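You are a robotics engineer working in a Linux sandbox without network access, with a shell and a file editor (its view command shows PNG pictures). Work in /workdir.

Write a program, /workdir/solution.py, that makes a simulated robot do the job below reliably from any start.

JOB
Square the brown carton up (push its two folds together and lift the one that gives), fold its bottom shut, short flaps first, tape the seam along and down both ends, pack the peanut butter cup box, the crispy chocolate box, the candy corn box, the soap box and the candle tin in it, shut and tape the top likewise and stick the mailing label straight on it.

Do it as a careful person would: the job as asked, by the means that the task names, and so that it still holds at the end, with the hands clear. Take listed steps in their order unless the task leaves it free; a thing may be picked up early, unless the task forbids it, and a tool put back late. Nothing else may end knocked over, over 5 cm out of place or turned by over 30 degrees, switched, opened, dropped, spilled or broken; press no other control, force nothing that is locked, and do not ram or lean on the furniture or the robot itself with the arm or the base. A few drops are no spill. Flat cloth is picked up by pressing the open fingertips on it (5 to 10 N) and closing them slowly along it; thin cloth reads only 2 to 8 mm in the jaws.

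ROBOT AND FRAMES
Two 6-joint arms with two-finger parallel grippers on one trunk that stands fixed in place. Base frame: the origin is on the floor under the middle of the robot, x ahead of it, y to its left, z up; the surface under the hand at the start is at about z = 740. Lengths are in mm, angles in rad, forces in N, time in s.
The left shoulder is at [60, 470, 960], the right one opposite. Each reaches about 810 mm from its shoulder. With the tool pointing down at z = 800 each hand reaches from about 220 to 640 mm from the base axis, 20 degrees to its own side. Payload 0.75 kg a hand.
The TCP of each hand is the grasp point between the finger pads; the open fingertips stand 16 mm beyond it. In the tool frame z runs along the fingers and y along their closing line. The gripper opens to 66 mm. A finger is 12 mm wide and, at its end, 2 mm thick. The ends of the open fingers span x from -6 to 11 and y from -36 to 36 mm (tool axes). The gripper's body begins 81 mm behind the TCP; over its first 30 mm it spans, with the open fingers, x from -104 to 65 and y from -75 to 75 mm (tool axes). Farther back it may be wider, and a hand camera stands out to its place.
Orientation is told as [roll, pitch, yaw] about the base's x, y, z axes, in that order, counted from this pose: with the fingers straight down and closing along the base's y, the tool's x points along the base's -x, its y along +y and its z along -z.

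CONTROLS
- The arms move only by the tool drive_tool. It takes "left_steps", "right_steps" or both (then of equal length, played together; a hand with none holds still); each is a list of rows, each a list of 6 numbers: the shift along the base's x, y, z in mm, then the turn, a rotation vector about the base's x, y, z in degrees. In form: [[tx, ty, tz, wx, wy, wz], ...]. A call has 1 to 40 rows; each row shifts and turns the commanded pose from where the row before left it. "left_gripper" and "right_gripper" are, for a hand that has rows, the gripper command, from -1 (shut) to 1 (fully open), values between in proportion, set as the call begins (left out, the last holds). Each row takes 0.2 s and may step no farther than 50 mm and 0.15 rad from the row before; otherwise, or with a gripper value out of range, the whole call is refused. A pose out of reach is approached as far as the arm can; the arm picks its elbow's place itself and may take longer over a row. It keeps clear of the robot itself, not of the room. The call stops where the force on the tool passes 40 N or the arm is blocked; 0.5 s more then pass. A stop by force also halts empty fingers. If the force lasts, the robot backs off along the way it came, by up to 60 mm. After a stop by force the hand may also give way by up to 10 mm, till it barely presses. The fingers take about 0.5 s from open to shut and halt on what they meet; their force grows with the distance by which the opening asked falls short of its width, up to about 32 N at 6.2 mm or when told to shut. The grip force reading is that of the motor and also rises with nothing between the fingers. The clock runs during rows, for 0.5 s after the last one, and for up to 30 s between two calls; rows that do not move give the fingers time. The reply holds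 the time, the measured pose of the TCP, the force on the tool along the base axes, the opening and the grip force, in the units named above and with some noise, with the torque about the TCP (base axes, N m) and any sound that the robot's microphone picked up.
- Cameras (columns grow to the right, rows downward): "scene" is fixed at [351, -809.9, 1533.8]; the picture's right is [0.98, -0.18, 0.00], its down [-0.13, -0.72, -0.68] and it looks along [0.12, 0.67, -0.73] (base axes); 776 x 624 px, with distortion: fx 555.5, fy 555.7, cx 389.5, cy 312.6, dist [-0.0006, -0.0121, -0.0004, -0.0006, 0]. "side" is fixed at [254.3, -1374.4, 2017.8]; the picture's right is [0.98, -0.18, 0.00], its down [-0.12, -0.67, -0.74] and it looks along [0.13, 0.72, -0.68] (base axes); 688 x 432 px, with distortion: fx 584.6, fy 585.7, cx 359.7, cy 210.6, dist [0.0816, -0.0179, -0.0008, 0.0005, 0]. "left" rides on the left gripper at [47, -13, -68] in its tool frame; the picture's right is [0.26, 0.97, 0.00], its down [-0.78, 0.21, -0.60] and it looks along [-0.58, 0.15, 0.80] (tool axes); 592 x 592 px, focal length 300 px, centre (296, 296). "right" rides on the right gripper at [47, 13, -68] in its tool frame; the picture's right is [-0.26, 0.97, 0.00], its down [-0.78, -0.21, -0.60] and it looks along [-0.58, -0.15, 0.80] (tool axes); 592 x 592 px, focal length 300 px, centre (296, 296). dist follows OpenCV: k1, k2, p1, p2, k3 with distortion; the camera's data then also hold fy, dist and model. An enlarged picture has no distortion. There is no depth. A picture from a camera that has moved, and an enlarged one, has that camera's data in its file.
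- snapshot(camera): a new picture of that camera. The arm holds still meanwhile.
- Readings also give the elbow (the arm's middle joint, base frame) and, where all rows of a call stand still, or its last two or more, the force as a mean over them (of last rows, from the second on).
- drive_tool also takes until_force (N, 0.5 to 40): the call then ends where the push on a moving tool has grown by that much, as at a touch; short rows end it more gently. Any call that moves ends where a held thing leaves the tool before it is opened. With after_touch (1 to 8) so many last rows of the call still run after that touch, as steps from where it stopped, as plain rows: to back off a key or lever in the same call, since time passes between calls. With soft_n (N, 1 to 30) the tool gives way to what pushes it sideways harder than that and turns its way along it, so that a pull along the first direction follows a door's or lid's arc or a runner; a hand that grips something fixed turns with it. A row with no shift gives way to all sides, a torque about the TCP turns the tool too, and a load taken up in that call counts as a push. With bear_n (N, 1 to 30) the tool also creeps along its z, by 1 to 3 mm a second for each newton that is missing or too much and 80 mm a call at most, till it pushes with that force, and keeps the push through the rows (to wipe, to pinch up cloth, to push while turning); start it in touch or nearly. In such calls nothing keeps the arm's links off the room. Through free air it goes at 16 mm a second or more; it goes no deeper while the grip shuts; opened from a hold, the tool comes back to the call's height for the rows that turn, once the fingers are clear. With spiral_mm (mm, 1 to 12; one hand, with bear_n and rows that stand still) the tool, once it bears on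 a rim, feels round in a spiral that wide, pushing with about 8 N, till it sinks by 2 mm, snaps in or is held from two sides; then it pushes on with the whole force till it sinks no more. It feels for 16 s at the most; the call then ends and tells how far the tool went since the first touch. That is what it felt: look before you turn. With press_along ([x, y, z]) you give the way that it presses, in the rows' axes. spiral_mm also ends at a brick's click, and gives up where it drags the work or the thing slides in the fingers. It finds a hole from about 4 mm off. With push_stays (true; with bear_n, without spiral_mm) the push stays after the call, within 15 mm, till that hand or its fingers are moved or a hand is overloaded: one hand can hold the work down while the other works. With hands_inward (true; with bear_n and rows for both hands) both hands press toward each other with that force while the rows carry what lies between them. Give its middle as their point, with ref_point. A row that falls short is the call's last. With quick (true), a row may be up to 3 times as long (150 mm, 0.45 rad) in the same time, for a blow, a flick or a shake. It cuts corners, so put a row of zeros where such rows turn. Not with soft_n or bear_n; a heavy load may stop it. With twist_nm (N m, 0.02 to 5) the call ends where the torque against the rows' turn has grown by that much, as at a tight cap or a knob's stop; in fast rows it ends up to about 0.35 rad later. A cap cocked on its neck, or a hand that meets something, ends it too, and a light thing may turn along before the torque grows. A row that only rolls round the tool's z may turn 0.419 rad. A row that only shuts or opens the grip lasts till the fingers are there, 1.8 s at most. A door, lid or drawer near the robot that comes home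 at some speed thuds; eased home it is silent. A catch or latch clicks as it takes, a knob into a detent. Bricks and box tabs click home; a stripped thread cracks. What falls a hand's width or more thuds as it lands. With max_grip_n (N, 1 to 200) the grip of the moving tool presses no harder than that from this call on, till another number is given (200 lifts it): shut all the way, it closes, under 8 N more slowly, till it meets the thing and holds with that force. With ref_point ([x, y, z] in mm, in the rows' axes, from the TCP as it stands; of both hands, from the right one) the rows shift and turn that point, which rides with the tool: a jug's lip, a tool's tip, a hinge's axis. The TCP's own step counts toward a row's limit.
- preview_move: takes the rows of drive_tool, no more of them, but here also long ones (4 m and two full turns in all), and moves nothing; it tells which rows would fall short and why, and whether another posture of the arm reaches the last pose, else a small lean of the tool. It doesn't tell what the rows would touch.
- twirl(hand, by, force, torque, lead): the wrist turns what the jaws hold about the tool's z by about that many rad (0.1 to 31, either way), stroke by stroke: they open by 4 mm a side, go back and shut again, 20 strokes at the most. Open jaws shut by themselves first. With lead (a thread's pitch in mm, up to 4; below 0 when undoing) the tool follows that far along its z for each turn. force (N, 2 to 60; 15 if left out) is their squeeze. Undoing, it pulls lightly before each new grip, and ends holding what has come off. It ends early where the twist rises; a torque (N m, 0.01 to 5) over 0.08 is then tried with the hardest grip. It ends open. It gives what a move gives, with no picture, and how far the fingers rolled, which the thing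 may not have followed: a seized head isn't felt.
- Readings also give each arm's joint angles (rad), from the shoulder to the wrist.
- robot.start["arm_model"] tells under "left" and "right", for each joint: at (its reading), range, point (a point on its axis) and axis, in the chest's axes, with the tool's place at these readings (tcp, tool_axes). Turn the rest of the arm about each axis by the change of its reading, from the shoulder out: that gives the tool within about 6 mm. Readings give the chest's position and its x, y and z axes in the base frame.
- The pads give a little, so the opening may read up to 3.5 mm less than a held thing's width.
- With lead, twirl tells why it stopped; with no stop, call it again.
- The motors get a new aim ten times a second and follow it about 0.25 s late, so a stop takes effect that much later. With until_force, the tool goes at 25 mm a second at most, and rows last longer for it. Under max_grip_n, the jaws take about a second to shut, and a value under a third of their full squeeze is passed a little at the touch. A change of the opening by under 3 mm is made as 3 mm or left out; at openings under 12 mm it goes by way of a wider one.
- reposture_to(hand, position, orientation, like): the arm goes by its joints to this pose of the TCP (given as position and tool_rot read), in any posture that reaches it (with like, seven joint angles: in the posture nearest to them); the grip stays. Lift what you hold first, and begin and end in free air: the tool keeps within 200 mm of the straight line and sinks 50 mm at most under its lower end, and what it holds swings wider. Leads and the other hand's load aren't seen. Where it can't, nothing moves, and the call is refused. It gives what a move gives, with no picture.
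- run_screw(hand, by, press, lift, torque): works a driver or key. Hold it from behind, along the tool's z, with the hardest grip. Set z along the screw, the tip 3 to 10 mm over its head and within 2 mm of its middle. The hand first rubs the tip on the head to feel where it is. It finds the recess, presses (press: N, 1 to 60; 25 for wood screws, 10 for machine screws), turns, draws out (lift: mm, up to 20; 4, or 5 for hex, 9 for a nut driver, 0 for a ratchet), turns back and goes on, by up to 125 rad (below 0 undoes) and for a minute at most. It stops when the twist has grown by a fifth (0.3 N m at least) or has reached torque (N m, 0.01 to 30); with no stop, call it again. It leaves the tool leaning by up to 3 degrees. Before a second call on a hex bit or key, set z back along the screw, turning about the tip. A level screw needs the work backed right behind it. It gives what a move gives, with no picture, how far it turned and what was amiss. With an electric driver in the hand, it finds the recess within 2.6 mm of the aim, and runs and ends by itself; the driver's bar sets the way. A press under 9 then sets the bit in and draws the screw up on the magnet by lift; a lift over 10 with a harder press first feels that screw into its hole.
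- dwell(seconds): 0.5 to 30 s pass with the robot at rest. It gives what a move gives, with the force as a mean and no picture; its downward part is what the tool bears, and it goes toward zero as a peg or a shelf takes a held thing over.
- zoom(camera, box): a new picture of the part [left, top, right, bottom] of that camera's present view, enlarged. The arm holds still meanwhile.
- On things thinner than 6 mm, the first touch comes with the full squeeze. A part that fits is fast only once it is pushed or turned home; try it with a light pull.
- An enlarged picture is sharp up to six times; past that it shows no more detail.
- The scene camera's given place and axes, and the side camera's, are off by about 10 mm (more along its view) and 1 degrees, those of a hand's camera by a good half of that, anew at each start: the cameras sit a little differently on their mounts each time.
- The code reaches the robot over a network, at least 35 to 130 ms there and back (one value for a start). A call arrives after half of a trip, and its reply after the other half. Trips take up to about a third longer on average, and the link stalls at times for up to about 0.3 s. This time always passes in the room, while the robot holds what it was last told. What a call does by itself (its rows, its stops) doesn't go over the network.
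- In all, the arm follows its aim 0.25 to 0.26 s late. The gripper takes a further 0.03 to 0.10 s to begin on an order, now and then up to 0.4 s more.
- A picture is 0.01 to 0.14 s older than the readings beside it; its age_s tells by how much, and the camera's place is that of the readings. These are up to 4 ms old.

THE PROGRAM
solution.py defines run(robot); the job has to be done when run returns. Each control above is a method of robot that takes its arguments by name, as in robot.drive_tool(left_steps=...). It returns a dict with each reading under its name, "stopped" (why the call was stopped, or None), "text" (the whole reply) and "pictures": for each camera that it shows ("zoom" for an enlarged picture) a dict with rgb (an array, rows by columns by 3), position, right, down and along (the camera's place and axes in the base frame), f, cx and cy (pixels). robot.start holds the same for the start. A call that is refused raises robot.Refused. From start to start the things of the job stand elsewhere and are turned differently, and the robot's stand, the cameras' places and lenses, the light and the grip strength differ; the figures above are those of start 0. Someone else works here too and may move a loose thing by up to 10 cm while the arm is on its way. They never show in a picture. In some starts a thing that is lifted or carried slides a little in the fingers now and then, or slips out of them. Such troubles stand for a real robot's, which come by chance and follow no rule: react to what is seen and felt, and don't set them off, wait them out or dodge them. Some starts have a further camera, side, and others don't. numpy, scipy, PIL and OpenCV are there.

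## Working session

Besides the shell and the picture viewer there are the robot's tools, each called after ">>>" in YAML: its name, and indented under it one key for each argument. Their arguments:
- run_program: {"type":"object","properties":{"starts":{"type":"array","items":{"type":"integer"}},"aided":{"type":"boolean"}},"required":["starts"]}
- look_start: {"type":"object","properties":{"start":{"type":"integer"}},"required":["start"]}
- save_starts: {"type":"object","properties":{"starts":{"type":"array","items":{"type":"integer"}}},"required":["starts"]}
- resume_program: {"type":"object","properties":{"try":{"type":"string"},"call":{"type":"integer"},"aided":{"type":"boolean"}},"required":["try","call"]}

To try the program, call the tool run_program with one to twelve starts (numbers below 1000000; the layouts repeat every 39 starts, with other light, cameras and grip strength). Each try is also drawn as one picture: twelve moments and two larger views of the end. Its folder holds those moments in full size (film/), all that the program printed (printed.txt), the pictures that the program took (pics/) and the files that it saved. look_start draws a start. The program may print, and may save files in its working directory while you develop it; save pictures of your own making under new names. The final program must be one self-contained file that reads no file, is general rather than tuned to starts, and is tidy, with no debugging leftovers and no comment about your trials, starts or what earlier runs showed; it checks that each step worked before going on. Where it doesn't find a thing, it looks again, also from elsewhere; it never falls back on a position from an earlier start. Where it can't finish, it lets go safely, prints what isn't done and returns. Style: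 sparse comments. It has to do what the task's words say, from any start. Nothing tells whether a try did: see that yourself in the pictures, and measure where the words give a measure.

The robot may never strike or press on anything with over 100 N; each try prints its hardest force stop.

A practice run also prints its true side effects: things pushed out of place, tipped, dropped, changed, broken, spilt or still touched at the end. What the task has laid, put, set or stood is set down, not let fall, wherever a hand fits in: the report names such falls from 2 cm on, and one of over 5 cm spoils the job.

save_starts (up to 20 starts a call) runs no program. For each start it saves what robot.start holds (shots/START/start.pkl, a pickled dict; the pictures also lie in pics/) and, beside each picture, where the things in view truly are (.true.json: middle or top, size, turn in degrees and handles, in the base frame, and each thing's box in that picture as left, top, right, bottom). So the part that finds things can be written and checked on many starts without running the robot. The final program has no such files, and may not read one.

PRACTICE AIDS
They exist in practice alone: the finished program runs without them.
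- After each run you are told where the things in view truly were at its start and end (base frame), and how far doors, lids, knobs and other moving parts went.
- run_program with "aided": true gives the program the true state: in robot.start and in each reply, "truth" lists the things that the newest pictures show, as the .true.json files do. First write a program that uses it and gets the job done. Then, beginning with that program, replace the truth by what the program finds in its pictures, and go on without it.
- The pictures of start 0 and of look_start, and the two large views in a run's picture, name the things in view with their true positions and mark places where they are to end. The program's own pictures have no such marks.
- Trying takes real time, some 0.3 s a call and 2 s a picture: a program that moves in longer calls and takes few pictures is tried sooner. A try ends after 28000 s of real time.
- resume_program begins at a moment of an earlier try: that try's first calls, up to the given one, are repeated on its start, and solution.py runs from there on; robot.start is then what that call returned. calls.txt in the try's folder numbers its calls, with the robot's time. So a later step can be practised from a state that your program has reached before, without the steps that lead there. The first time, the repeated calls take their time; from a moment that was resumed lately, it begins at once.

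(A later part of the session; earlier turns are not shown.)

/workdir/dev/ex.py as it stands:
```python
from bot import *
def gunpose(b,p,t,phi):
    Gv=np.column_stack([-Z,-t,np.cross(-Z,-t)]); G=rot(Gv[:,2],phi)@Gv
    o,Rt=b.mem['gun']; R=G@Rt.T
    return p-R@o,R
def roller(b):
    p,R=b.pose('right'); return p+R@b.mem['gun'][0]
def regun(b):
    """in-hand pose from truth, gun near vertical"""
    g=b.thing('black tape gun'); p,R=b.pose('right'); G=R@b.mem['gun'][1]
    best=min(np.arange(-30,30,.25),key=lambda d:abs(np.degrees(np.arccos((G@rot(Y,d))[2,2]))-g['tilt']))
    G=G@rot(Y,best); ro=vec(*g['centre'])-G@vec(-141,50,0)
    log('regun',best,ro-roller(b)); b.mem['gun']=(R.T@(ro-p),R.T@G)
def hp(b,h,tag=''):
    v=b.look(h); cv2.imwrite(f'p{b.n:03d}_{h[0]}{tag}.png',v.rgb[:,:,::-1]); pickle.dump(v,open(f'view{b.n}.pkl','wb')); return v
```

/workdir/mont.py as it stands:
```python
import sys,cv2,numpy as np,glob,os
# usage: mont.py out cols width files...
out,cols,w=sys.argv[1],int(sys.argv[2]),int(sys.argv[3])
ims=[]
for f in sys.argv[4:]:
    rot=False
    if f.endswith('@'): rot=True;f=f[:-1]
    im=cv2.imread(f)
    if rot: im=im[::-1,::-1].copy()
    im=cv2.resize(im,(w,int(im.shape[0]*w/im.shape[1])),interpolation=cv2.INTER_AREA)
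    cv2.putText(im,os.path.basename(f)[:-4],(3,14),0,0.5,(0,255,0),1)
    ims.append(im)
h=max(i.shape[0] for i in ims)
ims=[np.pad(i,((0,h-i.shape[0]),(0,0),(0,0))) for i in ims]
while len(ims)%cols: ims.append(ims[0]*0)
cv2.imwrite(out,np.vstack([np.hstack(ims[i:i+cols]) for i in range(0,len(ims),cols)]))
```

```bash
cd /workdir && cat exp/e1.py exp/e2.py dev/h.py dev/mock2.py build.py sh.sh last.sh; ls runs | tail -8
```

```text
def run(robot):
    b=Dev(robot,'057_start16',452); b.watch=['black tape gun','C']
    L,R=b.arms['left'],b.arms['right']
    c=vec(398,-17,0); F=rot(Z,60.8); n,t=F@X,F@Y; top=845; K=np.array([t,n,Z])
    roller=R.point; Gt=Rotation.from_matrix([[0.652,0,0.758],[0,-1,0],[0.758,0,-0.652]]).as_matrix()
    for a in (L,R): a.lead=np.sign(a.lead)
    P=rot(Y,8.3); roller=vec(4,0,-2)+P@(roller-vec(4,0,-2))+vec(1,0,-5); Gt=P@Gt; R.point=roller; log(Gt[:,0].round(3).tolist(),roller); R.loads=[(-4.5*Z,P@R.loads[0][1])]
    def G(u,z,lean,F=ZERO,skew=0,side=0):
        A=rot(t,-skew)@rot(-n,lean)@np.column_stack([-Z,-t,-n])
        return placed(c+u*t+z*Z+side*n,A@Gt.T,F,roller)
    S=16
    W=lambda u,z,lean,F=ZERO: G(u,z,lean,F,S,-(z-top+25)*np.tan(np.radians(S)))
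    def say(tag=''):
        A=R.pose.R@Gt; q=R.angles; d=q-inverse('right',R.sent,q)-deflection('right',q+R.offsets,R.loads)
        log(f'[{b.count}] {tag} tnz',K@(R.tip-c),'e',K@-R.error,'trim',K@R.trim,'lean %.1f'%np.degrees(np.arctan2(-A[:,0]@t,-A[2,0])),'dq',d*1000,R.opening,b.heard); b.heard=''
    def pk(tag,cam='side'):
        b.peek(tag,at=R.tip,r=190,cam=cam,show=False); g=b.thing('black tape gun'); A=R.pose.R@Gt; C=b.thing('brown carton')
        if g: log('     gun err',K@(vec(*g['centre'])-R.tip-A@vec(-141,50,0)),'tilt',g['tilt'],'%.1f'%np.degrees(np.arccos(A[2,2])),C and (C['centre'],C['yaw']))
    z=top+12.5; rips=[]
    def roll(*way,tag='',axes=n,speed=5):
        b.move(dict(right=list(way)),speed=speed,turn=1.6); say(tag); rips.append(tag); b.correct('right',axes,.5)
    b.move(dict(right=[W(-165,top,-20),W(-150,top-46,-28)]),speed=10,turn=3); say('near'); b.settle(['right']); say('near')
    R.trim=R.trim-t*(t@R.trim); roll(W(-138,top-46,-28),W(-136,top-46,-28,2.5*t),tag='pressA',axes=[n,Z])
    [roll(W(-136,top-d,-28,2.5*t),axes=[n,Z]) for d in (38,30,22,14,7)]
    roll(W(-141,top-6,-28),G(-141,z+12,-20,skew=8),G(-114,z+10,-5),tag='over',axes=[n,t]); R.trim=R.trim*(1,1,0)
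    roll(G(-112,z,-4,-3.5*Z),tag='land')
    for u in (-85,-55): roll(G(u,z,np.interp(u,[-112,-55],[-4,15]),-3.5*Z))
    pk('top')
    RL=aim(-n*sin(40)-Z*cos(40),y=-t)
    b.shift(dict(left=Z*30+t*30)); b.move(dict(left=[placed(c+68*n+60*t+(top+31)*Z,RL),placed(c+68*n+(top+16)*Z,RL)])); b.settle(['left'])
    b.move(dict(left=placed(c+68*n+top*Z,RL,-6*Z)),speed=6); b.status('held')
    for u in (-25,5,35,65,95,116): roll(G(u,z,np.interp(u,[-55,116],[15,42]),-3.5*Z))
    pk('top2')
    roll(G(116,z+8,42),G(146,z+8,44,skew=8),W(146,top-10,45),tag='round',axes=[n,t,Z]); b.settle(['right'],3); say('round')
    R.trim=R.trim-t*(t@R.trim); roll(W(138,top-10,45),W(136,top-10,45,-2.5*t),tag='pressB',axes=[n,Z])
    [roll(W(136,top-d,45,-2.5*t),axes=[n,Z]) for d in (18,26,34,42,50)]
    roll(W(136,top-50,33,-2.5*t),tag='cut'); roll(W(160,top-50,30),tag='off'); roll(G(160,top+50,15,skew=10),speed=12)
    b.shift(dict(left=Z*60+n*50)); b.move(dict(left=Pose(vec(380,260,1020),DOWN)))
    ro=vec(598,-382,775); Fg=rot(Z,-1); g=placed(ro,Fg@Gt.T,point=roller)
    b.move(dict(right=G(-60,top+60,10)),speed=20); b.swing(dict(right=g+Z*200),turn=4); b.move(dict(right=g+Z*40),speed=15); b.settle(['right']); b.status('low'); b.tr()
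    b.move(dict(right=g),speed=5); R.loads=[]; R.point=TIP; b.grip(['right'],22,2); b.grip(['right'],66,3); b.move(dict(right=g+Z*110),speed=15); b.tr()
    b.swing(dict(right=Pose(vec(420,-330,960),DOWN)))
    b.swing(dict(right=eye('right',vec(545,-160,950),c-123*t+800*Z),left=eye('left',vec(250,130,960),c+123*t+800*Z))); b.hp('right'); b.hp('left'); b.peek('end',at=c+800*Z,r=200); b.wait(.5); b.save()
def run(robot):
    b=Dev(robot,'058_start16',473); R=b.arms['right']
    def say(tag):
        q=R.angles; d=q-inverse('right',R.sent,q)-deflection('right',q+R.offsets,R.loads); w=R.pose.at(-200*Z)-SHOULDER['right']
        log(f'[{b.count}] {tag} r {norm(w[:2]):.0f} z {w[2]:.0f} e',-R.error,'dq',d*1000,'q2 %.3f q3 %.3f'%(q[1],q[2]),b.reply['right_force'])
    q0=R.q.copy()
    def to(q2,q3):
        q=q0.copy(); q[1:3]=q2,q3; b.move(dict(right=forward('right',q)),speed=8); say(f'{q2} {q3}')
    try:
        for q2,q3 in((.84,.72),(.78,.72),(.72,.72),(.93,.78),(.88,.78),(.83,.78),(.78,.78),(.72,.78),(.66,.78),(.84,.92),(.78,.92),(.72,.92),(.66,.92)): to(q2,q3)
    except Trouble: say('stop')
import sys,os,pickle,time
from sol import *
import sol
np.set_printoptions(precision=1, suppress=True, linewidth=220)
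LOG=open('log.txt','a')
def log(*a): print(*a,file=LOG,flush=True)
Base=getattr(sol,'Job',Rig)
class Dev(Base):
    watch=['C']; verbose=False
    def __init__(s,robot,run=None,call=0,old=False):
        os.makedirs('st',exist_ok=True); s.count=call; s.truth=None; s.time=0
        if run and not old:
            d=pickle.load(open(f'/workdir/runs/{run}/st/{call}','rb')); s.__dict__.update(d); s.robot=robot
        elif run:
            n,cal,raw,cmd,mem=pickle.load(open(f'/workdir/runs/{run}/st/{call}','rb')); Rig.__init__(s,robot); s.cams=mem['cams']; s.old=mem
            for h,a in s.arms.items(): a.offsets,a.mount_error=cal[h][:6],cal[h][6:]; a.restart()
        else:
            Base.__init__(s,robot)
            s.cams={c:{**{k:v for k,v in p.items() if k!='rgb'},'shape':p['rgb'].shape} for c,p in robot.start['pictures'].items()}
        s.reply=robot.start
    def save(s): pickle.dump({k:v for k,v in s.__dict__.items() if k not in('robot','reply','views')},open(f'st/{s.count}','wb'))
    def keep(s):
        if s.count and not os.path.exists(f'st/{s.count}'): s.save()
    def drive(s,paths,**k):
        s.keep(); before={h:s.arms[h].angles for h in paths}; Base.drive(s,paths,**k)
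        with open('rec.pkl','ab') as f:
            for h in paths:
                a=s.arms[h]; pickle.dump(dict(n=s.count,h=h,q0=before[h],q=a.angles,qc=inverse(h,a.sent,a.angles),lead=a.lead,F=a.goal.F,point=a.point,loads=a.loads,off=a.offsets,opening=a.opening),f)
    def reposture(s,*a,**k): s.keep(); return Base.reposture(s,*a,**k)
    def call(s,control,**k):
        if control in('snapshot','dwell'): s.keep()
        r=Base.call(s,control,**k); s.count+=1
        if 'time' in r and control!='snapshot': s.reply=r; s.time=r['time']
        if r.get('truth'): s.truth=r['truth']
        if r.get('stopped'): log('STOP',s.count,r['stopped'][:110])
        if r.get('heard') and s.verbose: log('  heard',s.count,r['heard'])
        return r
    def status(s,tag='',hands=HANDS):
        t=f'[{s.count}] {tag} t={s.time}'
        for h in hands:
            a=s.arms[h]; t+=f' | {h[0]} {a.tip} e{-a.error} r{np.degrees(norm(to_rotvec(a.goal.R@a.pose.R.T))):.1f} F{np.array(s.reply.get(h+"_force",0))} o{a.opening}'
        log(t)
    def peek(s,tag='',cam='scene',at=(430,0,830),r=330,show=True):
        c=s.cams[cam]; P=(vec(*at)-c['position'])@np.column_stack([c['right'],c['down'],c['along']]); u=P[:2]/P[2]*c['f']+(c['cx'],c['cy']); k=r*c['f']/norm(P); H,W=c['shape'][:2]
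        box=[int(max(0,u[0]-k)),int(max(0,u[1]-k*.8)),int(min(W,u[0]+k)),int(min(H,u[1]+k*.8))]
        if not os.path.exists(f'st/{s.count}'): s.save()
        r=s.robot.zoom(camera=cam,box=box); s.count+=1
        cv2.imwrite(f'p{s.count:03d}_{tag}.png',r['pictures']['zoom']['rgb'][:,:,::-1]); s.truth=r.get('truth')
        if show and s.truth: s.show()
    def show(s):
        o=[]
        for t in s.truth:
            n=t['name'].replace('brown carton','C').replace(' flap','').replace('bottom','B').replace('top','T')
            if 'now' in t: o.append(f"{n[2:]}={t['now']:.0f}")
            elif n in s.watch: o.append(f"{n} {t['centre']} y{t['yaw']} t{t['tilt']}")
        log('     ',', '.join(sorted(o)))
    def tr(s,cam='scene'): s.call('snapshot',camera=cam); s.truth and s.show()
    def thing(s,name): return next((t for t in s.truth or () if t['name']==name),None)
    def hp(s,h,tag=''):
        r=s.call('snapshot',camera=h); cv2.imwrite(f'p{s.count:03d}_{h[0]}{tag}.png',r['pictures'][h]['rgb'][:,:,::-1])
        a=s.arms[h]; pickle.dump((h,r['pictures'][h],a.angles,a.offsets,a.mount_error,r.get('truth')),open(f'view{s.count}.pkl','wb'))
"""dry run of solution.py: kinematics only"""
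import sys,os,re,runpy,pickle,shutil; sys.path.insert(0,'/workdir/dev'); shutil.rmtree('/tmp/m',True); os.makedirs('/tmp/m'); os.chdir('/tmp/m')
from h import *
import h as H, lay
src=open('/workdir/solution.py').read(); m=re.search(r"Dev\(robot,'(\w+)',(\d+)",src)
st=pickle.load(open(f'/workdir/runs/{m[1]}/st/{m[2]}','rb'))
class Mock:
    def __init__(s):
        s.t=0
        if isinstance(st,tuple): s.q={h:st[4].get('q'+h) if 'q'+h in st[4] else inverse(h,Pose(*st[2][h])) for h in HANDS}; s.cmd={h:forward(h,s.q[h]) for h in HANDS}
        else: s.q={h:st['arms'][h].angles for h in HANDS}; s.cmd={h:st['arms'][h].sent for h in HANDS}
        s.start=s.reply(); s.start['pictures']={}
    def reply(s):
        r=dict(time=round(s.t,1),stopped=None,text='')
        for h in HANDS:
            q=s.q[h] if 'B' not in globals() else B.arms[h].q-B.arms[h].offsets; P=forward(h,q)
            r.update({h+'_position':P.p,h+'_tool_rot':Rotation.from_matrix(P.R@DOWN).as_euler('xyz'),h+'_joint angles':np.insert(q,2,0),h+'_force':[0,0,0],h+'_opening':22})
        return r
    def drive_tool(s,**k):
        out=''
        for h in HANDS:
            Q=[s.q[h]]; W=[0]; M=[0]
            for r in k.get(h+'_steps',[]):
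                P=s.cmd[h]; s.cmd[h]=Pose(P.p+r[:3],from_rotvec(np.radians(r[3:]))@P.R); s.q[h]=inverse(h,s.cmd[h],s.q[h]); Q.append(s.q[h]); n=len(Q); W.append(stretch(h,s.cmd[h])); M.append(shoulder_moment(h,B.arms[h].goal,B.arms[h].loads))
            if len(Q)>1:
                Q=np.array(Q); d=np.abs(np.diff(Q,axis=0)).max(); mg=min(joint_room(q) for q in Q)
                if d>0.25 or mg<0.15 or max(W)>590 or max(M)>1.5 or '-v' in sys.argv: out+=f' {h} step {d:.2f} margin {mg:.2f} w {max(W):.0f} M {max(M):.2f} q {Q[-1].round(2).tolist()}'
        s.t+=n*.2+.5
        if out: print('  call',B.count+1,out)
        return s.reply()
    def dwell(s,seconds): s.t+=seconds; return s.reply()
    def reposture_to(s,hand,position,orientation,like):
        s.cmd[hand]=Pose(position,Rotation.from_euler('xyz',orientation).as_matrix()@DOWN); s.q[hand]=inverse(hand,s.cmd[hand],np.delete(like,2)); B.arms[hand].q=s.q[hand]+B.arms[hand].offsets; return s.reply()
def nop(s,*a,**k): s.count+=1; s.truth=list(lay.things(16).values())
Dev.peek=Dev.tr=Dev.hp=nop
init=Dev.__init__
def i2(s,*a,**k):
    global B; init(s,*a,**k); B=s
Dev.__init__=i2
r=Mock(); runpy.run_path('/workdir/solution.py')['run'](r); print('mock ok',round(r.t))
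"""build.py final | build.py <experiment file>"""
import sys,glob,shutil
src=''.join(open(f).read() for f in sorted(glob.glob('/workdir/src/*.py')))
open('/workdir/dev/sol.py','w').write(src)
if len(sys.argv)>1:
    if sys.argv[1]=='final': open('/workdir/solution.py','w').write(src)
    else: open('/workdir/solution.py','w').write("import sys; sys.path.insert(0,'/workdir/dev')\nfrom h import *\n"+open(sys.argv[1]).read())
#!/bin/bash
# show last run: log + montage of peeks
D=$(/workdir/last.sh); echo $D; cut -c1-${W:-260} $D/log.txt | tail -${N:-60}; grep -v "^truly" $D/printed.txt | tail -8 | cut -c1-300
python3 -c "import cv2,numpy;cv2.imwrite(\"/workdir/v/a.png\",numpy.zeros((8,8,3)))" 2>/dev/null; F=$(ls $D/p[0-9]*.png 2>/dev/null); [ -n "$F" ] && python3 /workdir/mont.py /workdir/v/a.png ${1:-4} ${2:-400} $F
#!/bin/bash
ls -d /workdir/runs/* | sort -t/ -k4 -n | tail -${1:-1} | head -1
055_start16
056_start16
057_start16
058_start16
059_start16
060_start16
061_start16
062_start16
```

```bash
cd /workdir && cat dev/steps.py dev/bot.py
```

```text
from ex import *
rad=np.radians
def frame(yaw): return Rz(rad(yaw))
def square(b,c,yaw):
    F=frame(yaw); W=lambda x,y,z: vec(c[0],c[1],0)+F@vec(x,y,z)
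    RL=F@aim(vec(0,-np.sin(0.7),-np.cos(0.7)),y=X)
    RR=lambda t: F@aim(vec(0,np.sin(rad(t)),-np.cos(rad(t))),y=-X)
    b.go(left=tip(W(0,216,800),RL),right=tip(W(0,-216,830),RR(12)))
    b.go(left=tip(W(0,214,756),RL),right=tip(W(0,-216,758),RR(12)),speed=12)
    b.settle(*HANDS,tol=3)
    b.go(left=tip(W(0,212,742),RL),right=tip(W(0,-216,745),RR(12)),speed=5)
    b.go(left=tip(W(0,203,742),RL),right=tip(W(0,-190,745),RR(12)),speed=5); b.status('pushed')
    def arc(a0,a1,hinge=-35,step=4):
        P=[]
        for a in np.linspace(a0,a1,int(abs(a1-a0)/step)+1)[1:]:
            t=rad(a); r=158; off=np.interp(a,[0,30,60],[0,4,7])
            P.append(tip(W(0,hinge-r*np.cos(t)-off*np.sin(t),745+r*np.sin(t)-off*np.cos(t)),RR(np.interp(a,[0,10,45,135],[12,12,40,45]))))
        return P
    b.follow(right=arc(0,84)); b.status('84')
    hinge=-35
    top=lambda a,dz: tip(W(0,hinge+85-173*np.cos(rad(a)),744+173*np.sin(rad(a))+dz),RL)
    b.follow(left=[tip(W(0,250,790),RL),tip(W(0,250,950),RL),top(81,35)]); b.tr()
    b.go(left=top(81,-10),speed=8); b.status('top'); b.tr()
    A=np.linspace(81,135,13)[1:]
    b.shift('right',F@vec(0,-60,30)); b.tr()
    b.follow(left=[top(a,-10) for a in A]); b.status('135'); b.tr()
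    b.grip('left',1,40); b.grip('left',1,15); b.tr()
    b.follow(left=[top(a,dz) for a,dz in zip(np.linspace(135,90,7),np.linspace(-10,-4,7))]); b.status('90'); b.tr()
    b.go(left=top(90,50)); b.tr()
def clamp(c,R,ax,k,half,tilt=30,at=(0,0,0),yaw=0,force=0):
    """poses of both hands pressing on opposite walls; ax points from right to left hand"""
    out={}
    for h in HANDS:
        n=-SIDE[h]*(R@ax); y=SIDE[h]*(R@k); m=np.cross(y,n)
        t=rad(tilt)*(m@-Z)+rad(yaw)*(m@np.cross(Z,n))
        out[h]=tip(c+R@vec(*at)-n*half,aim(n*np.cos(t)+m*np.sin(t),y=y),n*force)
    return out
def both(P): return {h:[p[h] for p in P] for h in HANDS}
def carton(b):
    """true carton frame: x long (right->left wall), y front->back wall, z bottom->top"""
    T={t['name']:vec(*t['centre']) for t in b.truth if 'centre' in t}
    n='brown carton '
    return T
def short_arc(c,F,hz,a0,a1,step=8):
    P=[]
    for a in np.linspace(a0,a1,max(2,int(abs(a1-a0)/step)+1)):
        r=np.interp(a,[0,90,135],[55,55,55]); t=rad(a); tau=rad(np.interp(a,[0,70,120,150],[45,40,22,2])); o={}
        for h in HANDS:
            s=SIDE[h]; p=vec(0,s*(121.5-r*np.sin(t)+5*np.cos(t)),hz+r*np.cos(t)+3*np.sin(t))
            o[h]=tip(vec(*c[:2],0)+F@p,F@aim(vec(0,-s*np.sin(tau),-np.cos(tau)),y=s*X))
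        P.append(o)
    return both(P)
def pinch(c,R,tau,at,out=0,half=121.5):
    """both hands on the short flaps. R columns: u (toward left hand), w (toward the pinched end), v"""
    u,w,v=R.T; t=rad(tau); z=-w*np.cos(t)+v*np.sin(t)
    return {h:(c+SIDE[h]*half*u+at[0]*w+at[1]*v-out*z,aim(z,y=u),np.zeros(3)) for h in HANDS}
def axes(psi):
    F=frame(psi); return F@X,F@Y
def long_pinch(c,psi,z,out=0,splay=0):
    n,t=axes(psi); o={}
    for h,tilt,along in (('left',25,55),('right',5,10)):
        s=SIDE[h]; K=rot(t,s*splay); d=-s*t*np.sin(rad(tilt))-K@Z*np.cos(rad(tilt))
        o[h]=(vec(c[0],c[1],z-73)+K@Z*73+s*(86.5*n+along*t)-out*d,aim(d,y=s*K@n))
    return o
def long_arc(c,psi,hz,a0,a1,step=8,sink=0,force=0):
    n,t=axes(psi); P=[]
    for a in np.linspace(a0,a1,max(2,int(abs(a1-a0)/step)+1)):
        r=55; A=rad(a); tau=rad(np.interp(a,[0,90],[50,40])); o={}
        for h in HANDS:
            s=SIDE[h]; p=vec(c[0],c[1],hz+r*np.cos(A)+4*np.sin(A)-sink)+s*n*(86.5-r*np.sin(A)+5*np.cos(A))+s*25*t
            o[h]=tip(p,aim(-s*n*np.sin(tau)-Z*np.cos(tau),y=-s*t),-Z*force)
        P.append(o)
    return both(P)
class Taper:
    def __init__(s,b,c,psi): s.b=b; s.c=vec(c[0],c[1],0); s.n,s.t=axes(psi)
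    def G(s,u,z,phi,ft=0,fz=0): return (*gunpose(s.b,s.c+u*s.t+z*Z,s.t,phi),ft*s.t-fz*Z)
    def st(s,tag,at=None,r=130,cam='scene'):
        b=s.b; b.status(tag); d=roller(b)-s.c; G=b.pose('right')[1]@b.mem['gun'][1]; F=b.force('right')
        b.peek(tag,at=roller(b) if at is None else at,r=r,cam=cam,show=False); g=b.thing('black tape gun'); C=b.thing('brown carton')
        e=(vec(*g['centre'])-s.c-G@vec(-141,50,0)) if g else np.zeros(3)
        log('   roller t,n,z',vec(d@s.t,d@s.n,d[2]),'phi %.1f'%np.degrees(np.arctan2(-G[:,0]@s.t,-G[2,0])),'via truth',vec(e@s.t,e@s.n,e[2]),'Ft %.1f'%(F@s.t),C and (C['centre'],C['yaw'],C['tilt']),
            [round(x['now']) for x in b.truth if x['name'] in('brown carton back bottom flap','brown carton front bottom flap')])
    def roll(s,*way,speed=5,**kw):
        b=s.b; W=[vec(*b.mem.get('way',way[0]))]+[vec(*w) for w in way]; P=[]
        for a,c in zip(W,W[1:]):
            k=int(max(np.linalg.norm((c-a)[:2])/speed,abs(c[2]-a[2])/1.5,np.abs((c-a)[3:]).max()/1))+1
            P+=[s.G(*(a+(c-a)*f)) for f in np.arange(1,k+1)/k]
        b.mem['way']=way[-1]
        return b.follow(right=P,**{'track':[s.n],**kw})
def eye(h,C,at,up=Z,roll=0):
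    """tool pose that puts the hand camera at C looking at a point"""
    a=unit(np.asarray(at,float)-C); r=unit(np.cross(a,up)); Rc=np.column_stack([r,np.cross(a,r),a])@Rz(rad(roll)); R=Rc@MOUNT_R[h].T
    return (C-R@MOUNT_T[h],R)
def clamp2(c,K,a,force=0,out=0,tilt=33):
    """K columns: n, t, up of the carton as it stood at the start; a: angle of the pointing direction from -up toward -t"""
    n,t,u=K.T; o={}
    for h in HANDS:
        m=-u*np.cos(rad(a[h]))-t*np.sin(rad(a[h])); i=-SIDE[h]*n; T=rad(tilt); z=i*np.cos(T)+m*np.sin(T); x=i*np.sin(T)-m*np.cos(T)
        o[h]=tip(c-i*(88.5+out),aim(z,x=x),i*force,at=vec(9,0,16))
    return o

def clamp3(c,psi,roll,force=0,out=0,half=88.5,dip=8):
    """fingertips on opposite walls; roll 0 = D405 down, 180 = D405 up; dip = pointing down"""
    n,t=axes(psi); o={}
    for h in HANDS:
        i=-SIDE[h]*n; x=rot(n,-roll)@Z
        R=aim(i,x=x); R=rot(R[:,1],dip*np.cos(rad(roll))*np.sign(np.cross(R[:,1],R[:,2])@-R[:,0]))@R
        o[h]=tip(c-i*(half+out),R,i*force)
    return o
def true_carton(b):
    b.tr(); W={k:b.thing('brown carton'+k) for k in ('',' back wall',' left wall',' right wall')}; return W
ITEMS=[('peanut butter cup box',110,52,28,-33,32,0,0,0),('crispy chocolate box',105,50,26,33,42,0,0,0),('candy corn box',85,50,30,33,42,26,0,0),('soap box',75,50,30,-33,70,28,17,0),('candle tin',54,54,36,-33,0,28,0,8)]

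def pack(b,c,psi,item,roll=18):
    name,L,Wd,H,pn,pt,base,off,lean=item; n,t=axes(psi)
    b.tr(); T=b.thing(name); p=vec(*T['centre']); yaw=T['yaw'] if L>Wd else 150
    best=None
    for k in (0,180):
        x=frame(yaw+k)@X; R=aim(-Z,x=x); R=rot(R[:,1],lean)@R
        if (R[:,2]@x)>0: R=aim(-Z,x=x); R=rot(R[:,1],-lean)@R
        g=tip(vec(p[0],p[1],746+H-16)-off*x,R)[:2]; q=ik('left',*g)
        if q is not None and (best is None or abs(q[5]+1)<best[0]): best=(abs(q[5]+1),g,x)
    _,g,x=best; R=g[1]; hold=(R.T@(vec(p[0],p[1],746)-g[0]),R.T@aim(Z,x=x))
    b.swing(left=(g[0]+Z*70,R),left_gripper=1); b.go(left=(g[0]+Z*28,R)); b.settle('left'); b.go(left=g,speed=8); b.status('at')
    b.grip('left',-1,3,max_grip_n=18); b.status('shut')
    def P(pn,pt,z,roll):
        K=rot(t,-np.sign(item[4])*roll)@aim(Z,x=t); Rt=K@hold[1].T
        o=vec(c[0],c[1],z+Wd/2*np.sin(rad(roll)))+pn*n+pt*t+np.sign(item[4])*2*n
        return (o-Rt@hold[0],Rt)
    b.go(left=(g[0]+Z*120,R))
    floor=747.5+base
    b.follow(left=[(g[0]*.7+.3*P(0,0,0,0)[0]*(1,1,0)+Z*(960-.7*g[0][2]),R)]); b.swing(left=P(pn,42+off,945,roll)); b.settle('left'); b.status('over')
    b.go(left=P(pn,42+off if off else pt,floor+40,roll),speed=20); b.status('in')
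    b.go(left=P(pn,pt-8,floor+8,roll),speed=10); b.settle('left'); b.go(left=P(pn,pt,floor-1,roll),speed=4); b.status('down')
    b.peek(name[:4],at=vec(c[0],c[1],850),r=200); T=b.thing(name); log('   ',T and (T['centre'],T['yaw'],T['tilt']))
    b.grip('left',(Wd+9)/33-1,3); b.go(left=P(pn,pt,floor+25,roll),speed=8,track=BLIND); b.go(left=P(pn,42+off if off else pt,floor+60,roll),track=BLIND); b.go(left=P(pn,42+off,940,roll)); b.status('out')
    b.go(left=(vec(400,250,980),b.cmd['left'][1]))
    hp(b,'left'); b.tr()
    for i in ITEMS:
        T=b.thing(i[0])
        if T and T['centre'][1]<200: log('   ',i[0],(frame(psi).T@(vec(*T['centre'])-c*(1,1,0))),T['yaw'],T['tilt'])
def long_arc2(h,c,psi,hz,angles,press=0,along=25):
    n,t=axes(psi); s=SIDE[h]; P=[]
    for a in angles:
        A=rad(a); tau=rad(np.interp(a,[0,90],[50,40])); m=-s*n*np.cos(A)-Z*np.sin(A)
        p=vec(c[0],c[1],hz+55*np.cos(A))+s*n*(86.5-55*np.sin(A))-4*m+s*along*t
        P.append(tip(p,aim(-s*n*np.sin(tau)-Z*np.cos(tau),y=-s*t),m*(np.interp(a,[0,10,90],[0,1.5,3])+press)))
    return P
def long_arc3(h,c,psi,hz,angles,press=0,along=30,out=0,side=0):
    n,t=axes(psi); s=SIDE[h]; P=[]
    for a in angles:
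        A=rad(a); tau=rad(np.interp(a,[0,90],[32,25])); m=-s*n*np.cos(A)-Z*np.sin(A); r=np.interp(a,[0,90],[68,54])
        R=aim(-s*n*np.sin(tau)-Z*np.cos(tau),x=t); k=np.sign(R[:,1]@(-s*n))
        p=vec(c[0],c[1],hz+r*np.cos(A))+s*n*(86.5-r*np.sin(A))-(2+out)*m+along*t
        P.append(tip(p,R,m*(np.interp(a,[0,8,90],[0,2.5,3])+press)+side*n,at=vec(4,34*k,16)))
    return P
import sys, time, pickle, os, hashlib
import numpy as np, cv2
from scipy.optimize import least_squares
from kin import *
np.set_printoptions(precision=1, suppress=True, linewidth=220)
HANDS = ('left', 'right')
SIDE = {'left': 1, 'right': -1}
LOG = open('log.txt', 'a')
def log(*a): print(*a, file=LOG, flush=True)
MOUNT_R = {h: Rot.from_matrix([[0.2561*s, -0.7757, -0.5768], [0.9666, 0.2055*s, 0.1528*s], [0, -0.5967, 0.8025]]).as_matrix() for h, s in SIDE.items()}
MOUNT_T = {h: vec(47.55, -12.6*s, -67.77) for h, s in SIDE.items()}

FRICTION = vec(3, 11.5, 7, 4, 6, 5) / 1000
BLIND = np.zeros((0, 3))
STIFFNESS = vec(43, 265, 227, 10.4, 37.1, 10.4) * 1000
def push(pose): return pose[2] if len(pose) > 2 else np.zeros(3)
def give(h, q, F, at):
    p, R, P, A = chain(h, q)
    return np.cross(A, p + R @ at - P) @ F / STIFFNESS

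class View:
    def __init__(s, pic):
        s.rgb = pic['rgb']; s.C = np.array(pic['position'], float)
        s.R = Rot.from_matrix(np.column_stack([pic['right'], pic['down'], pic['along']])).as_matrix()
        s.f = vec(pic['f'], pic.get('fy', pic['f'])); s.c = vec(pic['cx'], pic['cy']) - 0.5
    def project(s, P):
        c = (np.asarray(P) - s.C) @ s.R
        return c[..., :2] / np.maximum(c[..., 2:], 1e-3) * s.f + s.c
    def local(s, uv):
        d = (np.asarray(uv, float) - s.c) / s.f
        d = np.concatenate([d, np.ones(d.shape[:-1] + (1,))], -1)
        return d / np.linalg.norm(d, axis=-1, keepdims=True)
    def on_plane(s, uv, z):
        d = s.local(uv) @ s.R.T
        return s.C + d * ((z - s.C[2]) / d[..., 2:])

def hand_camera(h, q, cal):
    p, R = fk(h, q + cal[:6])
    return p + R @ (MOUNT_T[h] + cal[6:9]), R @ rotv(cal[9:]) @ MOUNT_R[h]


TIP = vec(4, 0, 16)
def tip(p, R, F=np.zeros(3), at=TIP): return (np.asarray(p, float) - R @ at, R, np.asarray(F, float))

class Bot:
    watch = ['C']
    def __init__(s, robot, run=None, call=0):
        s.robot = robot; s.r = robot.start; s.n = 0
        s.cal = {h: np.zeros(12) for h in HANDS}
        s.raw = {h: s.raw_pose(h) for h in HANDS}
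        s.cmd = dict(s.raw); s.mem = {}
        if run:
            s.n, s.cal, s.raw, s.cmd, s.mem = pickle.load(open(f'/workdir/runs/{run}/st/{call}', 'rb'))
            s.status('resumed')
        os.makedirs('st', exist_ok=True)
    def save(s):
        for h in HANDS: s.mem['q' + h] = s.q(h)
        if 'time' in s.r: pickle.dump((s.n, s.cal, s.raw, s.cmd, s.mem), open(f'st/{s.n}', 'wb'))
    def raw_pose(s, h): return np.array(s.r[h + '_position']), from_rpy(s.r[h + '_tool_rot'])
    def q(s, h): return np.delete(np.array(s.r[h + '_joint angles']), 2)
    def pose(s, h): return fk(h, s.q(h) + s.cal[h][:6])
    def force(s, h): return np.array(s.r[h + '_force'])
    def resync(s, h):
        s.raw[h] = s.raw_pose(h); s.cmd[h] = s.pose(h); s.mem.pop('lead' + h, None)
    def error(s, h):
        p, R = s.pose(h); at = s.mem.get('point' + h, TIP)
        return s.cmd[h][0] + s.cmd[h][1] @ at - p - R @ at, logr(s.cmd[h][1] @ R.T)
    def settle(s, *hands, tol=2.0, track=np.eye(3)):
        for i in range(4):
            bad = [h for h in hands if np.linalg.norm(np.reshape(track, (-1, 3)) @ s.error(h)[0]) > tol or (i == 0 and np.linalg.norm(s.error(h)[1]) > 0.02)]
            if not bad: break
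            s.send({h: [s.cmd[h]] for h in bad}, track=track)
    def send(s, paths, track=np.eye(3), **kw):
        args = {}; ends = {}; expect = {}
        for h, path in paths.items():
            rows = []; p0, Ra = s.raw[h]; q = ik(h, *s.cmd[h][:2], s.q(h)); at = s.mem.get('point' + h, TIP)
            now = s.q(h) + s.cal[h][:6]; lead = s.mem.get('lead' + h, np.zeros(6))
            for pose in path:
                p, R = pose[:2]
                q = ik(h, p, R, q)
                if margin(q) < 0: raise RuntimeError(f'{h} cannot reach {p} {R[:,2]} {q}')
                moves = np.abs(q - now) > 0.002
                lead = np.where(moves, FRICTION * np.sign(q - now), lead); now = np.where(moves, q, now)
                extra = give(h, q, push(pose), at)
                if s.mem.get('load' + h): extra += give(h, q, s.mem['load' + h][0] * Z, s.mem['load' + h][1])
                p, R = fk(h, q + extra + lead - s.cal[h][:6])
                row = np.r_[(p - p0).round(1), np.degrees(logr(R @ Ra.T)).round(2)]
                row /= max(1, np.linalg.norm(row[:3]) / 49.5, np.linalg.norm(row[3:]) / 8.5)
                rows.append(row.tolist()); p0, Ra = p0 + row[:3], rotv(np.radians(row[3:])) @ Ra
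            args[h + '_steps'] = rows; ends[h] = (p0, Ra); s.mem['lead' + h] = lead
        s.r = s.robot.drive_tool(**args, **kw); s.n += 1
        for h, path in paths.items():
            s.cmd[h] = path[-1]; s.raw[h] = ends[h]
            A = np.reshape(track[h] if isinstance(track, dict) else track, (-1, 3)); dp, dr = s.error(h)
            turn = rotv(-0.6 * dr * (len(A) == 3)); arm = ends[h][1] @ s.mem.get('point' + h, TIP)
            s.raw[h] = (ends[h][0] - 0.7 * A.T @ (A @ dp) + arm - turn @ arm, turn @ ends[h][1])
        if s.r['stopped']:
            log('STOP', s.n, s.r['stopped'])
            for h in paths: s.resync(h)
        for h in paths:
            if np.linalg.norm(s.error(h)[0]) > 25 or np.linalg.norm(s.error(h)[1]) > 0.2: log('FAR', s.n, h, s.error(h)[0], [l for l in s.r['text'].split('\n') if not l.startswith(('left','right','time','chest'))][:3])
        for k in s.r:
            if 'sound' in k or 'hear' in k or 'micro' in k: log('SOUND', s.n, k, s.r[k])
        s.save()
        if s.r['stopped'] and 'until_force' not in kw: raise RuntimeError('stopped')
        return s.r
    def follow(s, speed=28, turn=0.1, **tg):
        kw = {k: tg.pop(k) for k in list(tg) if k not in HANDS}
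        paths = {h: [] for h in tg}; last = {h: s.cmd[h] for h in tg}
        for i in range(len(next(iter(tg.values())))):
            n = 1
            for h in tg:
                p, R = tg[h][i][:2]
                n = max(n, np.linalg.norm(push(tg[h][i]) - push(last[h])) / 1.5)
                n = max(n, np.linalg.norm(p - last[h][0]) / speed, np.linalg.norm(logr(R @ last[h][1].T)) / turn)
            n = int(np.ceil(n - 1e-6))
            for h in tg:
                p, R = tg[h][i][:2]; p0, Ra = last[h][:2]; w = logr(R @ Ra.T); F0, F = push(last[h]), push(tg[h][i])
                paths[h] += [(p0 + (p - p0) * t, rotv(w * t) @ Ra, F0 + (F - F0) * t) for t in np.arange(1, n + 1) / n]; last[h] = (p, R, F)
        for i in range(0, len(paths[h]), 40):
            s.send({h: v[i:i + 40] for h, v in paths.items()}, **kw)
            if s.r['stopped']: break
        return s.r['stopped']
    def swing(s, **tg):
        kw = {k: tg.pop(k) for k in list(tg) if k not in HANDS}
        q0 = {h: ik(h, *s.cmd[h][:2], s.q(h)) for h in tg}
        q1 = {h: ik(h, *tg[h][:2], kw.pop('like', None)) for h in tg}
        n = int(max(np.abs(q1[h] - q0[h]).max() for h in tg) / 0.08) + 1
        return s.follow(**{h: [fk(h, q0[h] + (q1[h] - q0[h]) * t) for t in np.arange(1, n + 1) / n] for h in tg}, **{'speed': 40, 'turn': 0.13, **kw})
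    def tip(s, h):
        p, R = s.pose(h); return p + R @ TIP
    def go(s, **tg): return s.follow(**{k: [v] if k in HANDS else v for k, v in tg.items()})
    def shift(s, h, d, **kw): return s.go(**{h: (s.cmd[h][0] + d, s.cmd[h][1])}, **kw)
    def grip(s, h, v, n=1, **kw): s.send({h: [s.cmd[h]] * n}, track=BLIND, **{h + '_gripper': v}, **kw)
    def grips(s, v, n=2, **kw): s.send({h: [s.cmd[h]] * n for h in HANDS}, track=BLIND, left_gripper=v, right_gripper=v, **kw)
    def wait(s, t): s.r = s.robot.dwell(seconds=t); s.n += 1; s.save()
    def look(s, h):
        r = s.robot.snapshot(camera=h); s.n += 1
        s.truth = r.get('truth')
        v = View(r['pictures'][h]); R = v.R @ MOUNT_R[h].T
        v.hand, v.q = h, ik(h, v.C - R @ MOUNT_T[h], R, s.q(h))
        v.C, v.R = hand_camera(h, v.q, s.cal[h])
        return v
    def status(s, tag=''):
        t = f'[{s.n}] {tag} t={s.r["time"]}'
        for h in HANDS:
            p, R = s.pose(h)
            t += f' | {h[0]} {p + R @ TIP} e{-s.error(h)[0]} r{np.degrees(np.linalg.norm(s.error(h)[1])):.1f} F{s.force(h)} o{s.r[h + "_opening"]}'
        log(t)
    def peek(s, tag='', cam='scene', at=(430, 0, 830), r=330, show=True):
        v = View(s.mem['cams'][cam]); c = v.project(vec(*at)); k = r * v.f[0] / np.linalg.norm(vec(*at) - v.C)
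        H, W = s.mem['cams'][cam]['shape'][:2]
        box = [int(max(0, c[0] - k)), int(max(0, c[1] - k * .8)), int(min(W, c[0] + k)), int(min(H, c[1] + k * .8))]
        r = s.robot.zoom(camera=cam, box=box); s.n += 1
        s.mem['k'] = s.mem.get('k', 0) + 1
        cv2.imwrite(f'p{s.n:03d}_{tag}.png', r['pictures']['zoom']['rgb'][:, :, ::-1])
        s.truth = r.get('truth')
        if show and s.truth: s.show()
    def show(s):
        o = []
        for t in s.truth:
            n = t['name'].replace('brown carton', 'C').replace(' flap', '').replace('bottom', 'B').replace('top', 'T')
            if 'now' in t: o.append(f"{n[2:]}={t['now']:.0f}")
            elif n in s.watch: o.append(f"{n} {t['centre']} y{t['yaw']} t{t['tilt']}")
        log('     ', ', '.join(sorted(o)))
    def tr(s, cam='scene'):
        r = s.robot.snapshot(camera=cam); s.n += 1; s.truth = r.get('truth'); s.show()
    def thing(s, name): return next((t for t in s.truth if t['name'] == name), None)

def calibrate(b):
    b.mem['cams'] = {c: {**{k: v for k, v in p.items() if k != 'rgb'}, 'rgb': None, 'shape': p['rgb'].shape} for c, p in b.robot.start['pictures'].items()}
    views = []
    stations = [((400, 330, 1010), (0, 0, 0)), ((420, 400, 960), (-28, 12, -35)), ((430, 190, 970), (-25, -18, -10)),
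                ((350, 260, 1050), (18, -10, -55)), ((470, 250, 950), (10, 15, 25)), ((400, 150, 1030), (-35, -5, -60))]
    for p, w in stations:
        b.go(**{h: (vec(*p) * (1, SIDE[h], 1), Rz(np.radians(w[2] * SIDE[h])) @ rotv(np.radians((w[0] * SIDE[h], w[1], 0))) @ R0) for h in HANDS}, speed=32, turn=0.12)
        views += [b.look(h) for h in HANDS]
    pickle.dump(views, open('calviews.pkl', 'wb'))
    b.cal = solve_calibration(views)
    for h in HANDS: b.cmd[h] = fk(h, ik(h, *b.raw[h], b.q(h)) + b.cal[h][:6])
    for v in views: v.C, v.R = hand_camera(v.hand, v.q, b.cal[v.hand])
    return views

def solve_calibration(views):
    sift = cv2.SIFT_create(1200, contrastThreshold=0.02); feats = []
    for v in views:
        bright = np.median([u.rgb.max(2) for u in views if u.hand == v.hand], axis=0)
        mask = cv2.erode((bright > 0.5 * np.percentile(bright, 75)).astype(np.uint8), np.ones((11, 11)))
        k, d = sift.detectAndCompute(cv2.cvtColor(v.rgb, cv2.COLOR_RGB2GRAY), mask)
        feats.append((v.local([x.pt for x in k]), d))
    rows = []
    for i, (ra, da) in enumerate(feats):
        for j, (rb, db) in enumerate(feats[:i]):
            good = [m for m, n in cv2.BFMatcher().knnMatch(da, db, k=2) if m.distance < 0.7 * n.distance]
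            rows += [np.r_[i, j, ra[m.queryIdx], rb[m.trainIdx]] for m in good]
    rows = np.array(rows)
    spread = np.tile(np.r_[np.radians([1.5, 0.5, 0.5, 3, 1.5, 1.5]), 3, 3, 3, np.radians([0.4] * 3)], 2)
    def unpack(x): return dict(zip(HANDS, (x * spread).reshape(2, 12)))
    def misfit(x):
        cal = unpack(x); cams = [hand_camera(v.hand, v.q, cal[v.hand]) for v in views]
        C, R = np.array([c[0] for c in cams]), np.array([c[1] for c in cams])
        i, j = rows[:, 0].astype(int), rows[:, 1].astype(int)
        a, c = np.einsum('nij,nj->ni', R[i], rows[:, 2:5]), np.einsum('nij,nj->ni', R[j], rows[:, 5:])
        na, nc = np.cross(C[j] - C[i], a), np.cross(C[j] - C[i], c)
        return 300 * (na * c).sum(1) / np.sqrt((na ** 2 + nc ** 2).sum(1))
    x = np.zeros(24)
    for scale in (12, 6, 3, 1.5, 0.7, 0.4, 0.4):
        w = 1 / (1 + (misfit(x) / scale) ** 2) / scale / 2
        x = least_squares(lambda x: np.r_[misfit(x) * w, x], x, max_nfev=6).x
    e = np.abs(misfit(x)); log('calib', len(e), (e < 1).sum(), np.median(e[e < 1]).round(2))
    for h, c in unpack(x).items(): log(h, np.degrees(c[:6]).round(2), c[6:9], np.degrees(c[9:]).round(2))
    return unpack(x)
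def joints(s, **tg):
    kw = {k: tg.pop(k) for k in list(tg) if k not in HANDS}
    last = {h: ik(h, *s.cmd[h][:2], s.q(h)) for h in tg}; P = {h: [] for h in tg}
    for i in range(len(next(iter(tg.values())))):
        n = int(max(np.abs(tg[h][i] - last[h]).max() for h in tg) / 0.08) + 1
        for h in tg:
            P[h] += [fk(h, last[h] + (tg[h][i] - last[h]) * t) for t in np.arange(1, n + 1) / n]; last[h] = tg[h][i]
    return s.follow(**P, **{'speed': 40, 'turn': 0.13, **kw})
Bot.joints = joints

def repose(s, h, pose, near=None):
    q = ik(h, *pose[:2], near); p, R = fk(h, q - s.cal[h][:6])
    s.r = s.robot.reposture_to(hand=h, position=p.round(1).tolist(), orientation=to_rpy(R).round(4).tolist(), like=np.insert(q - s.cal[h][:6], 2, 0).round(3).tolist()); s.n += 1
    s.cmd[h] = pose[:2]; s.raw[h] = (p.round(1), from_rpy(to_rpy(R).round(4))); s.mem.pop('lead' + h, None); s.save()
Bot.repose = repose
```

```bash
cd /workdir && W=190 ./sh.sh 3 520; cat runs/062_start16/calls.txt | tail -5 | cut -c1-200; ls runs/062_start16 | head -30
```

```text
/workdir/runs/062_start16
[0.755, 0.0, 0.656] [151.3  34.4 108.8]
[453] near tnz [-148.3    8.3  800.4] e [1.7 2.2 1.4] trim [0. 0. 0.] lean -29.8 dq [  2.5 -12.6   7.8   2.9  -1.5  -2.2] 21.8 
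[456] near tnz [-153.3    5.6  799.2] e [-3.3 -0.4  0.2] trim [-3.6  1.   1. ] lean -29.3 dq [ -5.3 -16.7  11.6   9.2  -1.   -2.8] 21.8 
[457] pressA tnz [-135.1    8.8  797.8] e [ 0.9  2.7 -1.2] trim [0. 1. 1.] lean -29.5 dq [-28.8  22.8  -8.   -1.   -5.9 -21.5] 21.8 
  heard 458 rip
[458]  tnz [-135.1   -1.5  805.7] e [ 0.9 -5.2 -1.3] trim [ 0.  -0.4  1.6] lean -29.9 dq [-18.6  24.8 -12.3   3.6  -3.9 -42.4] 21.8 rip
[459]  tnz [-135.6   -1.9  812.7] e [ 0.4 -3.3 -2.3] trim [0.  2.2 2.2] lean -29.9 dq [-18.9  25.8 -11.1   0.7  -6.4 -40.1] 21.8 
[460]  tnz [-134.9    1.4  826.5] e [1.1 2.3 3.5] trim [0.  3.9 3.4] lean -30.3 dq [-16.   25.7   3.5   6.4  -9.7 -26.6] 21.8 
[461]  tnz [-134.1   -2.8  830.2] e [ 1.9  0.3 -0.8] trim [-0.   2.7  1.6] lean -30.1 dq [-14.3  25.6 -14.5   4.1 -10.7 -33.9] 21.8 
[462]  tnz [-135.    -5.7  837.6] e [ 1.  -0.5 -0.4] trim [-0.   2.6  2. ] lean -29.7 dq [-15.1  20.2  -6.6   6.3 -11.8 -45.9] 21.8 
[463] over tnz [-112.7    0.3  863.5] e [ 1.3  0.3 -4. ] trim [0.  2.8 2.2] lean -5.6 dq [ -5.2  28.7 -13.1   8.8  11.9  -2.5] 21.8 
  heard 464 snap, rip
[464] land tnz [-116.5    3.2  856.7] e [-4.5  3.2 -0.8] trim [-0.7  2.7  0. ] lean -3.8 dq [ -8.   12.2 -20.7   5.8   1.7  17.1] 21.8 snap, rip
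  heard 465 rip
[465]  tnz [-89.3   1.4 857. ] e [-4.3  1.4 -0.5] trim [-0.7  1.1  0. ] lean 5.4 dq [ -4.3   8.5 -17.3  -3.1  -4.    2.9] 21.8 rip
  heard 466 rip, rip
[466]  tnz [-58.9   0.9 857.1] e [-3.9  0.9 -0.4] trim [-0.7  0.4  0. ] lean 15.2 dq [ -8.1   6.9 -14.6   7.4  -6.1 -22.3] 21.8 rip, rip
     gun err [-2.7  2.4 -0.2] tilt 89 90.1 ([358.0, -94.0, 792.0], 151.0)
[470] held t=884.0 | l [430.8  43.7 847.2] e[-0.3  1.3  2.2] r0.3 F[ 2.4  2.4 12.3] o66.0 | r [447.4 -44.9 856.9] e[ 1.4 -1.1 -0.6] r0.2 F[ 2.8  3.8 -2.5] o21.8
  heard 471 rip
[471]  tnz [-30.7  -0.9 856.3] e [-5.7 -0.9 -1.2] trim [-0.7 -0.1  0. ] lean 20.3 dq [ -7.6   8.3 -14.7  -7.9 -11.2 -19. ] 21.8 rip
  heard 472 rip
[472]  tnz [  0.6  -1.3 856.7] e [-4.4 -1.3 -0.8] trim [-0.7  0.4  0. ] lean 25.4 dq [ -3.  -19.7  -9.8 -11.1  -9.3 -30.6] 21.8 rip
[473]  tnz [ 29.7   0.8 857.4] e [-5.3  0.8 -0.1] trim [-0.7  1.   0. ] lean 29.8 dq [ -7.1 -16.4   2.4  -5.7  -4.8 -36.7] 21.8 
[474]  tnz [ 60.2   0.4 856.9] e [-4.8  0.4 -0.6] trim [-0.7  0.6  0. ] lean 34.4 dq [ -7.2 -16.2   3.5  -8.8  -2.2 -35.3] 21.8 
[475]  tnz [ 92.5   1.9 856.3] e [-2.5  1.9 -1.2] trim [-0.7  0.4  0. ] lean 38.9 dq [ -5.9 -13.7   0.9  -9.7  -5.1 -39.4] 21.8 
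  heard 476 snap
[476]  tnz [113.8   0.5 857.3] e [-2.2  0.5 -0.2] trim [-0.7 -0.5  0. ] lean 42.2 dq [ -4.3 -18.3   6.6 -14.4  -4.2 -37.7] 21.8 snap
     gun err [-2.7  2.8 -0.3] tilt 89 90.1 ([357.0, -93.0, 792.0], 150.0)
[478] round tnz [143.6  -4.9 835.2] e [-2.4 -0.6  0.2] trim [-0.7 -0.8  0. ] lean 46.7 dq [ -4.1 -10.7 -18.5  10.9  -3.7 -25.2] 21.8 
[478] round tnz [143.6  -4.9 835.2] e [-2.4 -0.6  0.2] trim [ 0.5 -0.5 -0.1] lean 46.7 dq [ -4.1 -10.7 -18.5  10.9  -3.7 -25.2] 21.8 
[479] pressB tnz [139.3  -3.5 834.6] e [ 3.3  0.8 -0.4] trim [ 0.  -0.5 -0.1] lean 46.5 dq [ 34.9  18.7 -10.5   0.1  -0.3  18.2] 22.0 
  heard 480 rip
[480]  tnz [139.3  -1.  829. ] e [3.3 1.  2. ] trim [-0.  -0.9  0.1] lean 46.7 dq [ 35.5 -17.4  -7.   -5.7  -2.6  14.9] 22.0 rip
[481]  tnz [138.9   1.5 818.8] e [ 2.9  1.2 -0.2] trim [-0.  -1.4 -0.9] lean 46.5 dq [ 33.  -12.2   5.4  -0.6  -1.5  13.1] 22.0 
[482]  tnz [139.1   4.6 812.7] e [3.1 2.  1.7] trim [-0.  -2.  -0.8] lean 46.7 dq [ 33.3 -11.8   2.   -4.6  -0.6  11. ] 22.0 
[483]  tnz [138.9   6.1 803.5] e [2.9 1.2 0.5] trim [-0.  -3.  -1.6] lean 46.5 dq [ 31.1 -14.    2.5  -3.   -5.4   8.6] 22.0 
[484]  tnz [139.7   8.1 795.4] e [3.7 0.9 0.4] trim [-0.  -3.6 -1.9] lean 46.6 dq [ 32.4 -14.    3.4  -6.6  -7.    8. ] 22.0 
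  heard 485 snap
[485] cut tnz [140.2   5.5 795.7] e [ 4.2 -1.7  0.7] trim [-0.  -4.1 -2.1] lean 34.7 dq [ 37.7  15.6 -15.2  -3.7  -1.1  11. ] 22.0 snap
[486] off tnz [163.8   5.5 793.8] e [ 3.8 -1.6 -1.2] trim [-0.  -3.2 -2.1] lean 30.5 dq [ -0.5  18.9  -0.4   3.3   5.7 -14.8] 22.0 
[487]  tnz [157.8  -1.4 893.2] e [-2.2 -1.4 -1.8] trim [-0.  -2.4 -2.1] lean 15.7 dq [  1.6  16.8  13.1 -12.6   3.8   3. ] 22.0 
[496] low t=941.3 | l [ 376.9  259.6 1009.7] e[ 0.9 -0.4  5.7] r0.6 F[ 1.   0.5 -0.8] o66.0 | r [ 598.8 -383.9  818.8] e[ 0.8 -1.9  3.8] r0.4 F[ 1.9  1.4 -6.4] o21.8
      C [358.0, -93.0, 792.0] y151.0 t90, back T=90, back wall=92, black tape gun [460.0, -332.0, 809.0] y-1.0 t4, front T=90, left T=90, left wall=88, right T=90, right wall=88
      C [358.0, -93.0, 792.0] y151.0 t90, back T=90, back wall=92, black tape gun [464.0, -331.0, 775.0] y-2.0 t0, front T=90, left T=90, left wall=88, right T=90, right wall=88
      C [358.0, -93.0, 792.0] y151.0 t90, back B=90, back T=90, back wall=92, black tape gun [464.0, -331.0, 775.0] y-2.0 t0, front T=90, left T=90, left wall=88, right T=90, right wall=88
504 966.5 s drive_tool
505 966.6 s snapshot
506 966.8 s snapshot
507 967.0 s zoom
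508 968.1 s dwell
calls.txt
film
film.png
log.txt
p467_top.png
p477_top2.png
p505_r.png
p506_l.png
p507_end.png
pics
printed.txt
rec.pkl
solution.py
st
view505.pkl
view506.pkl
```

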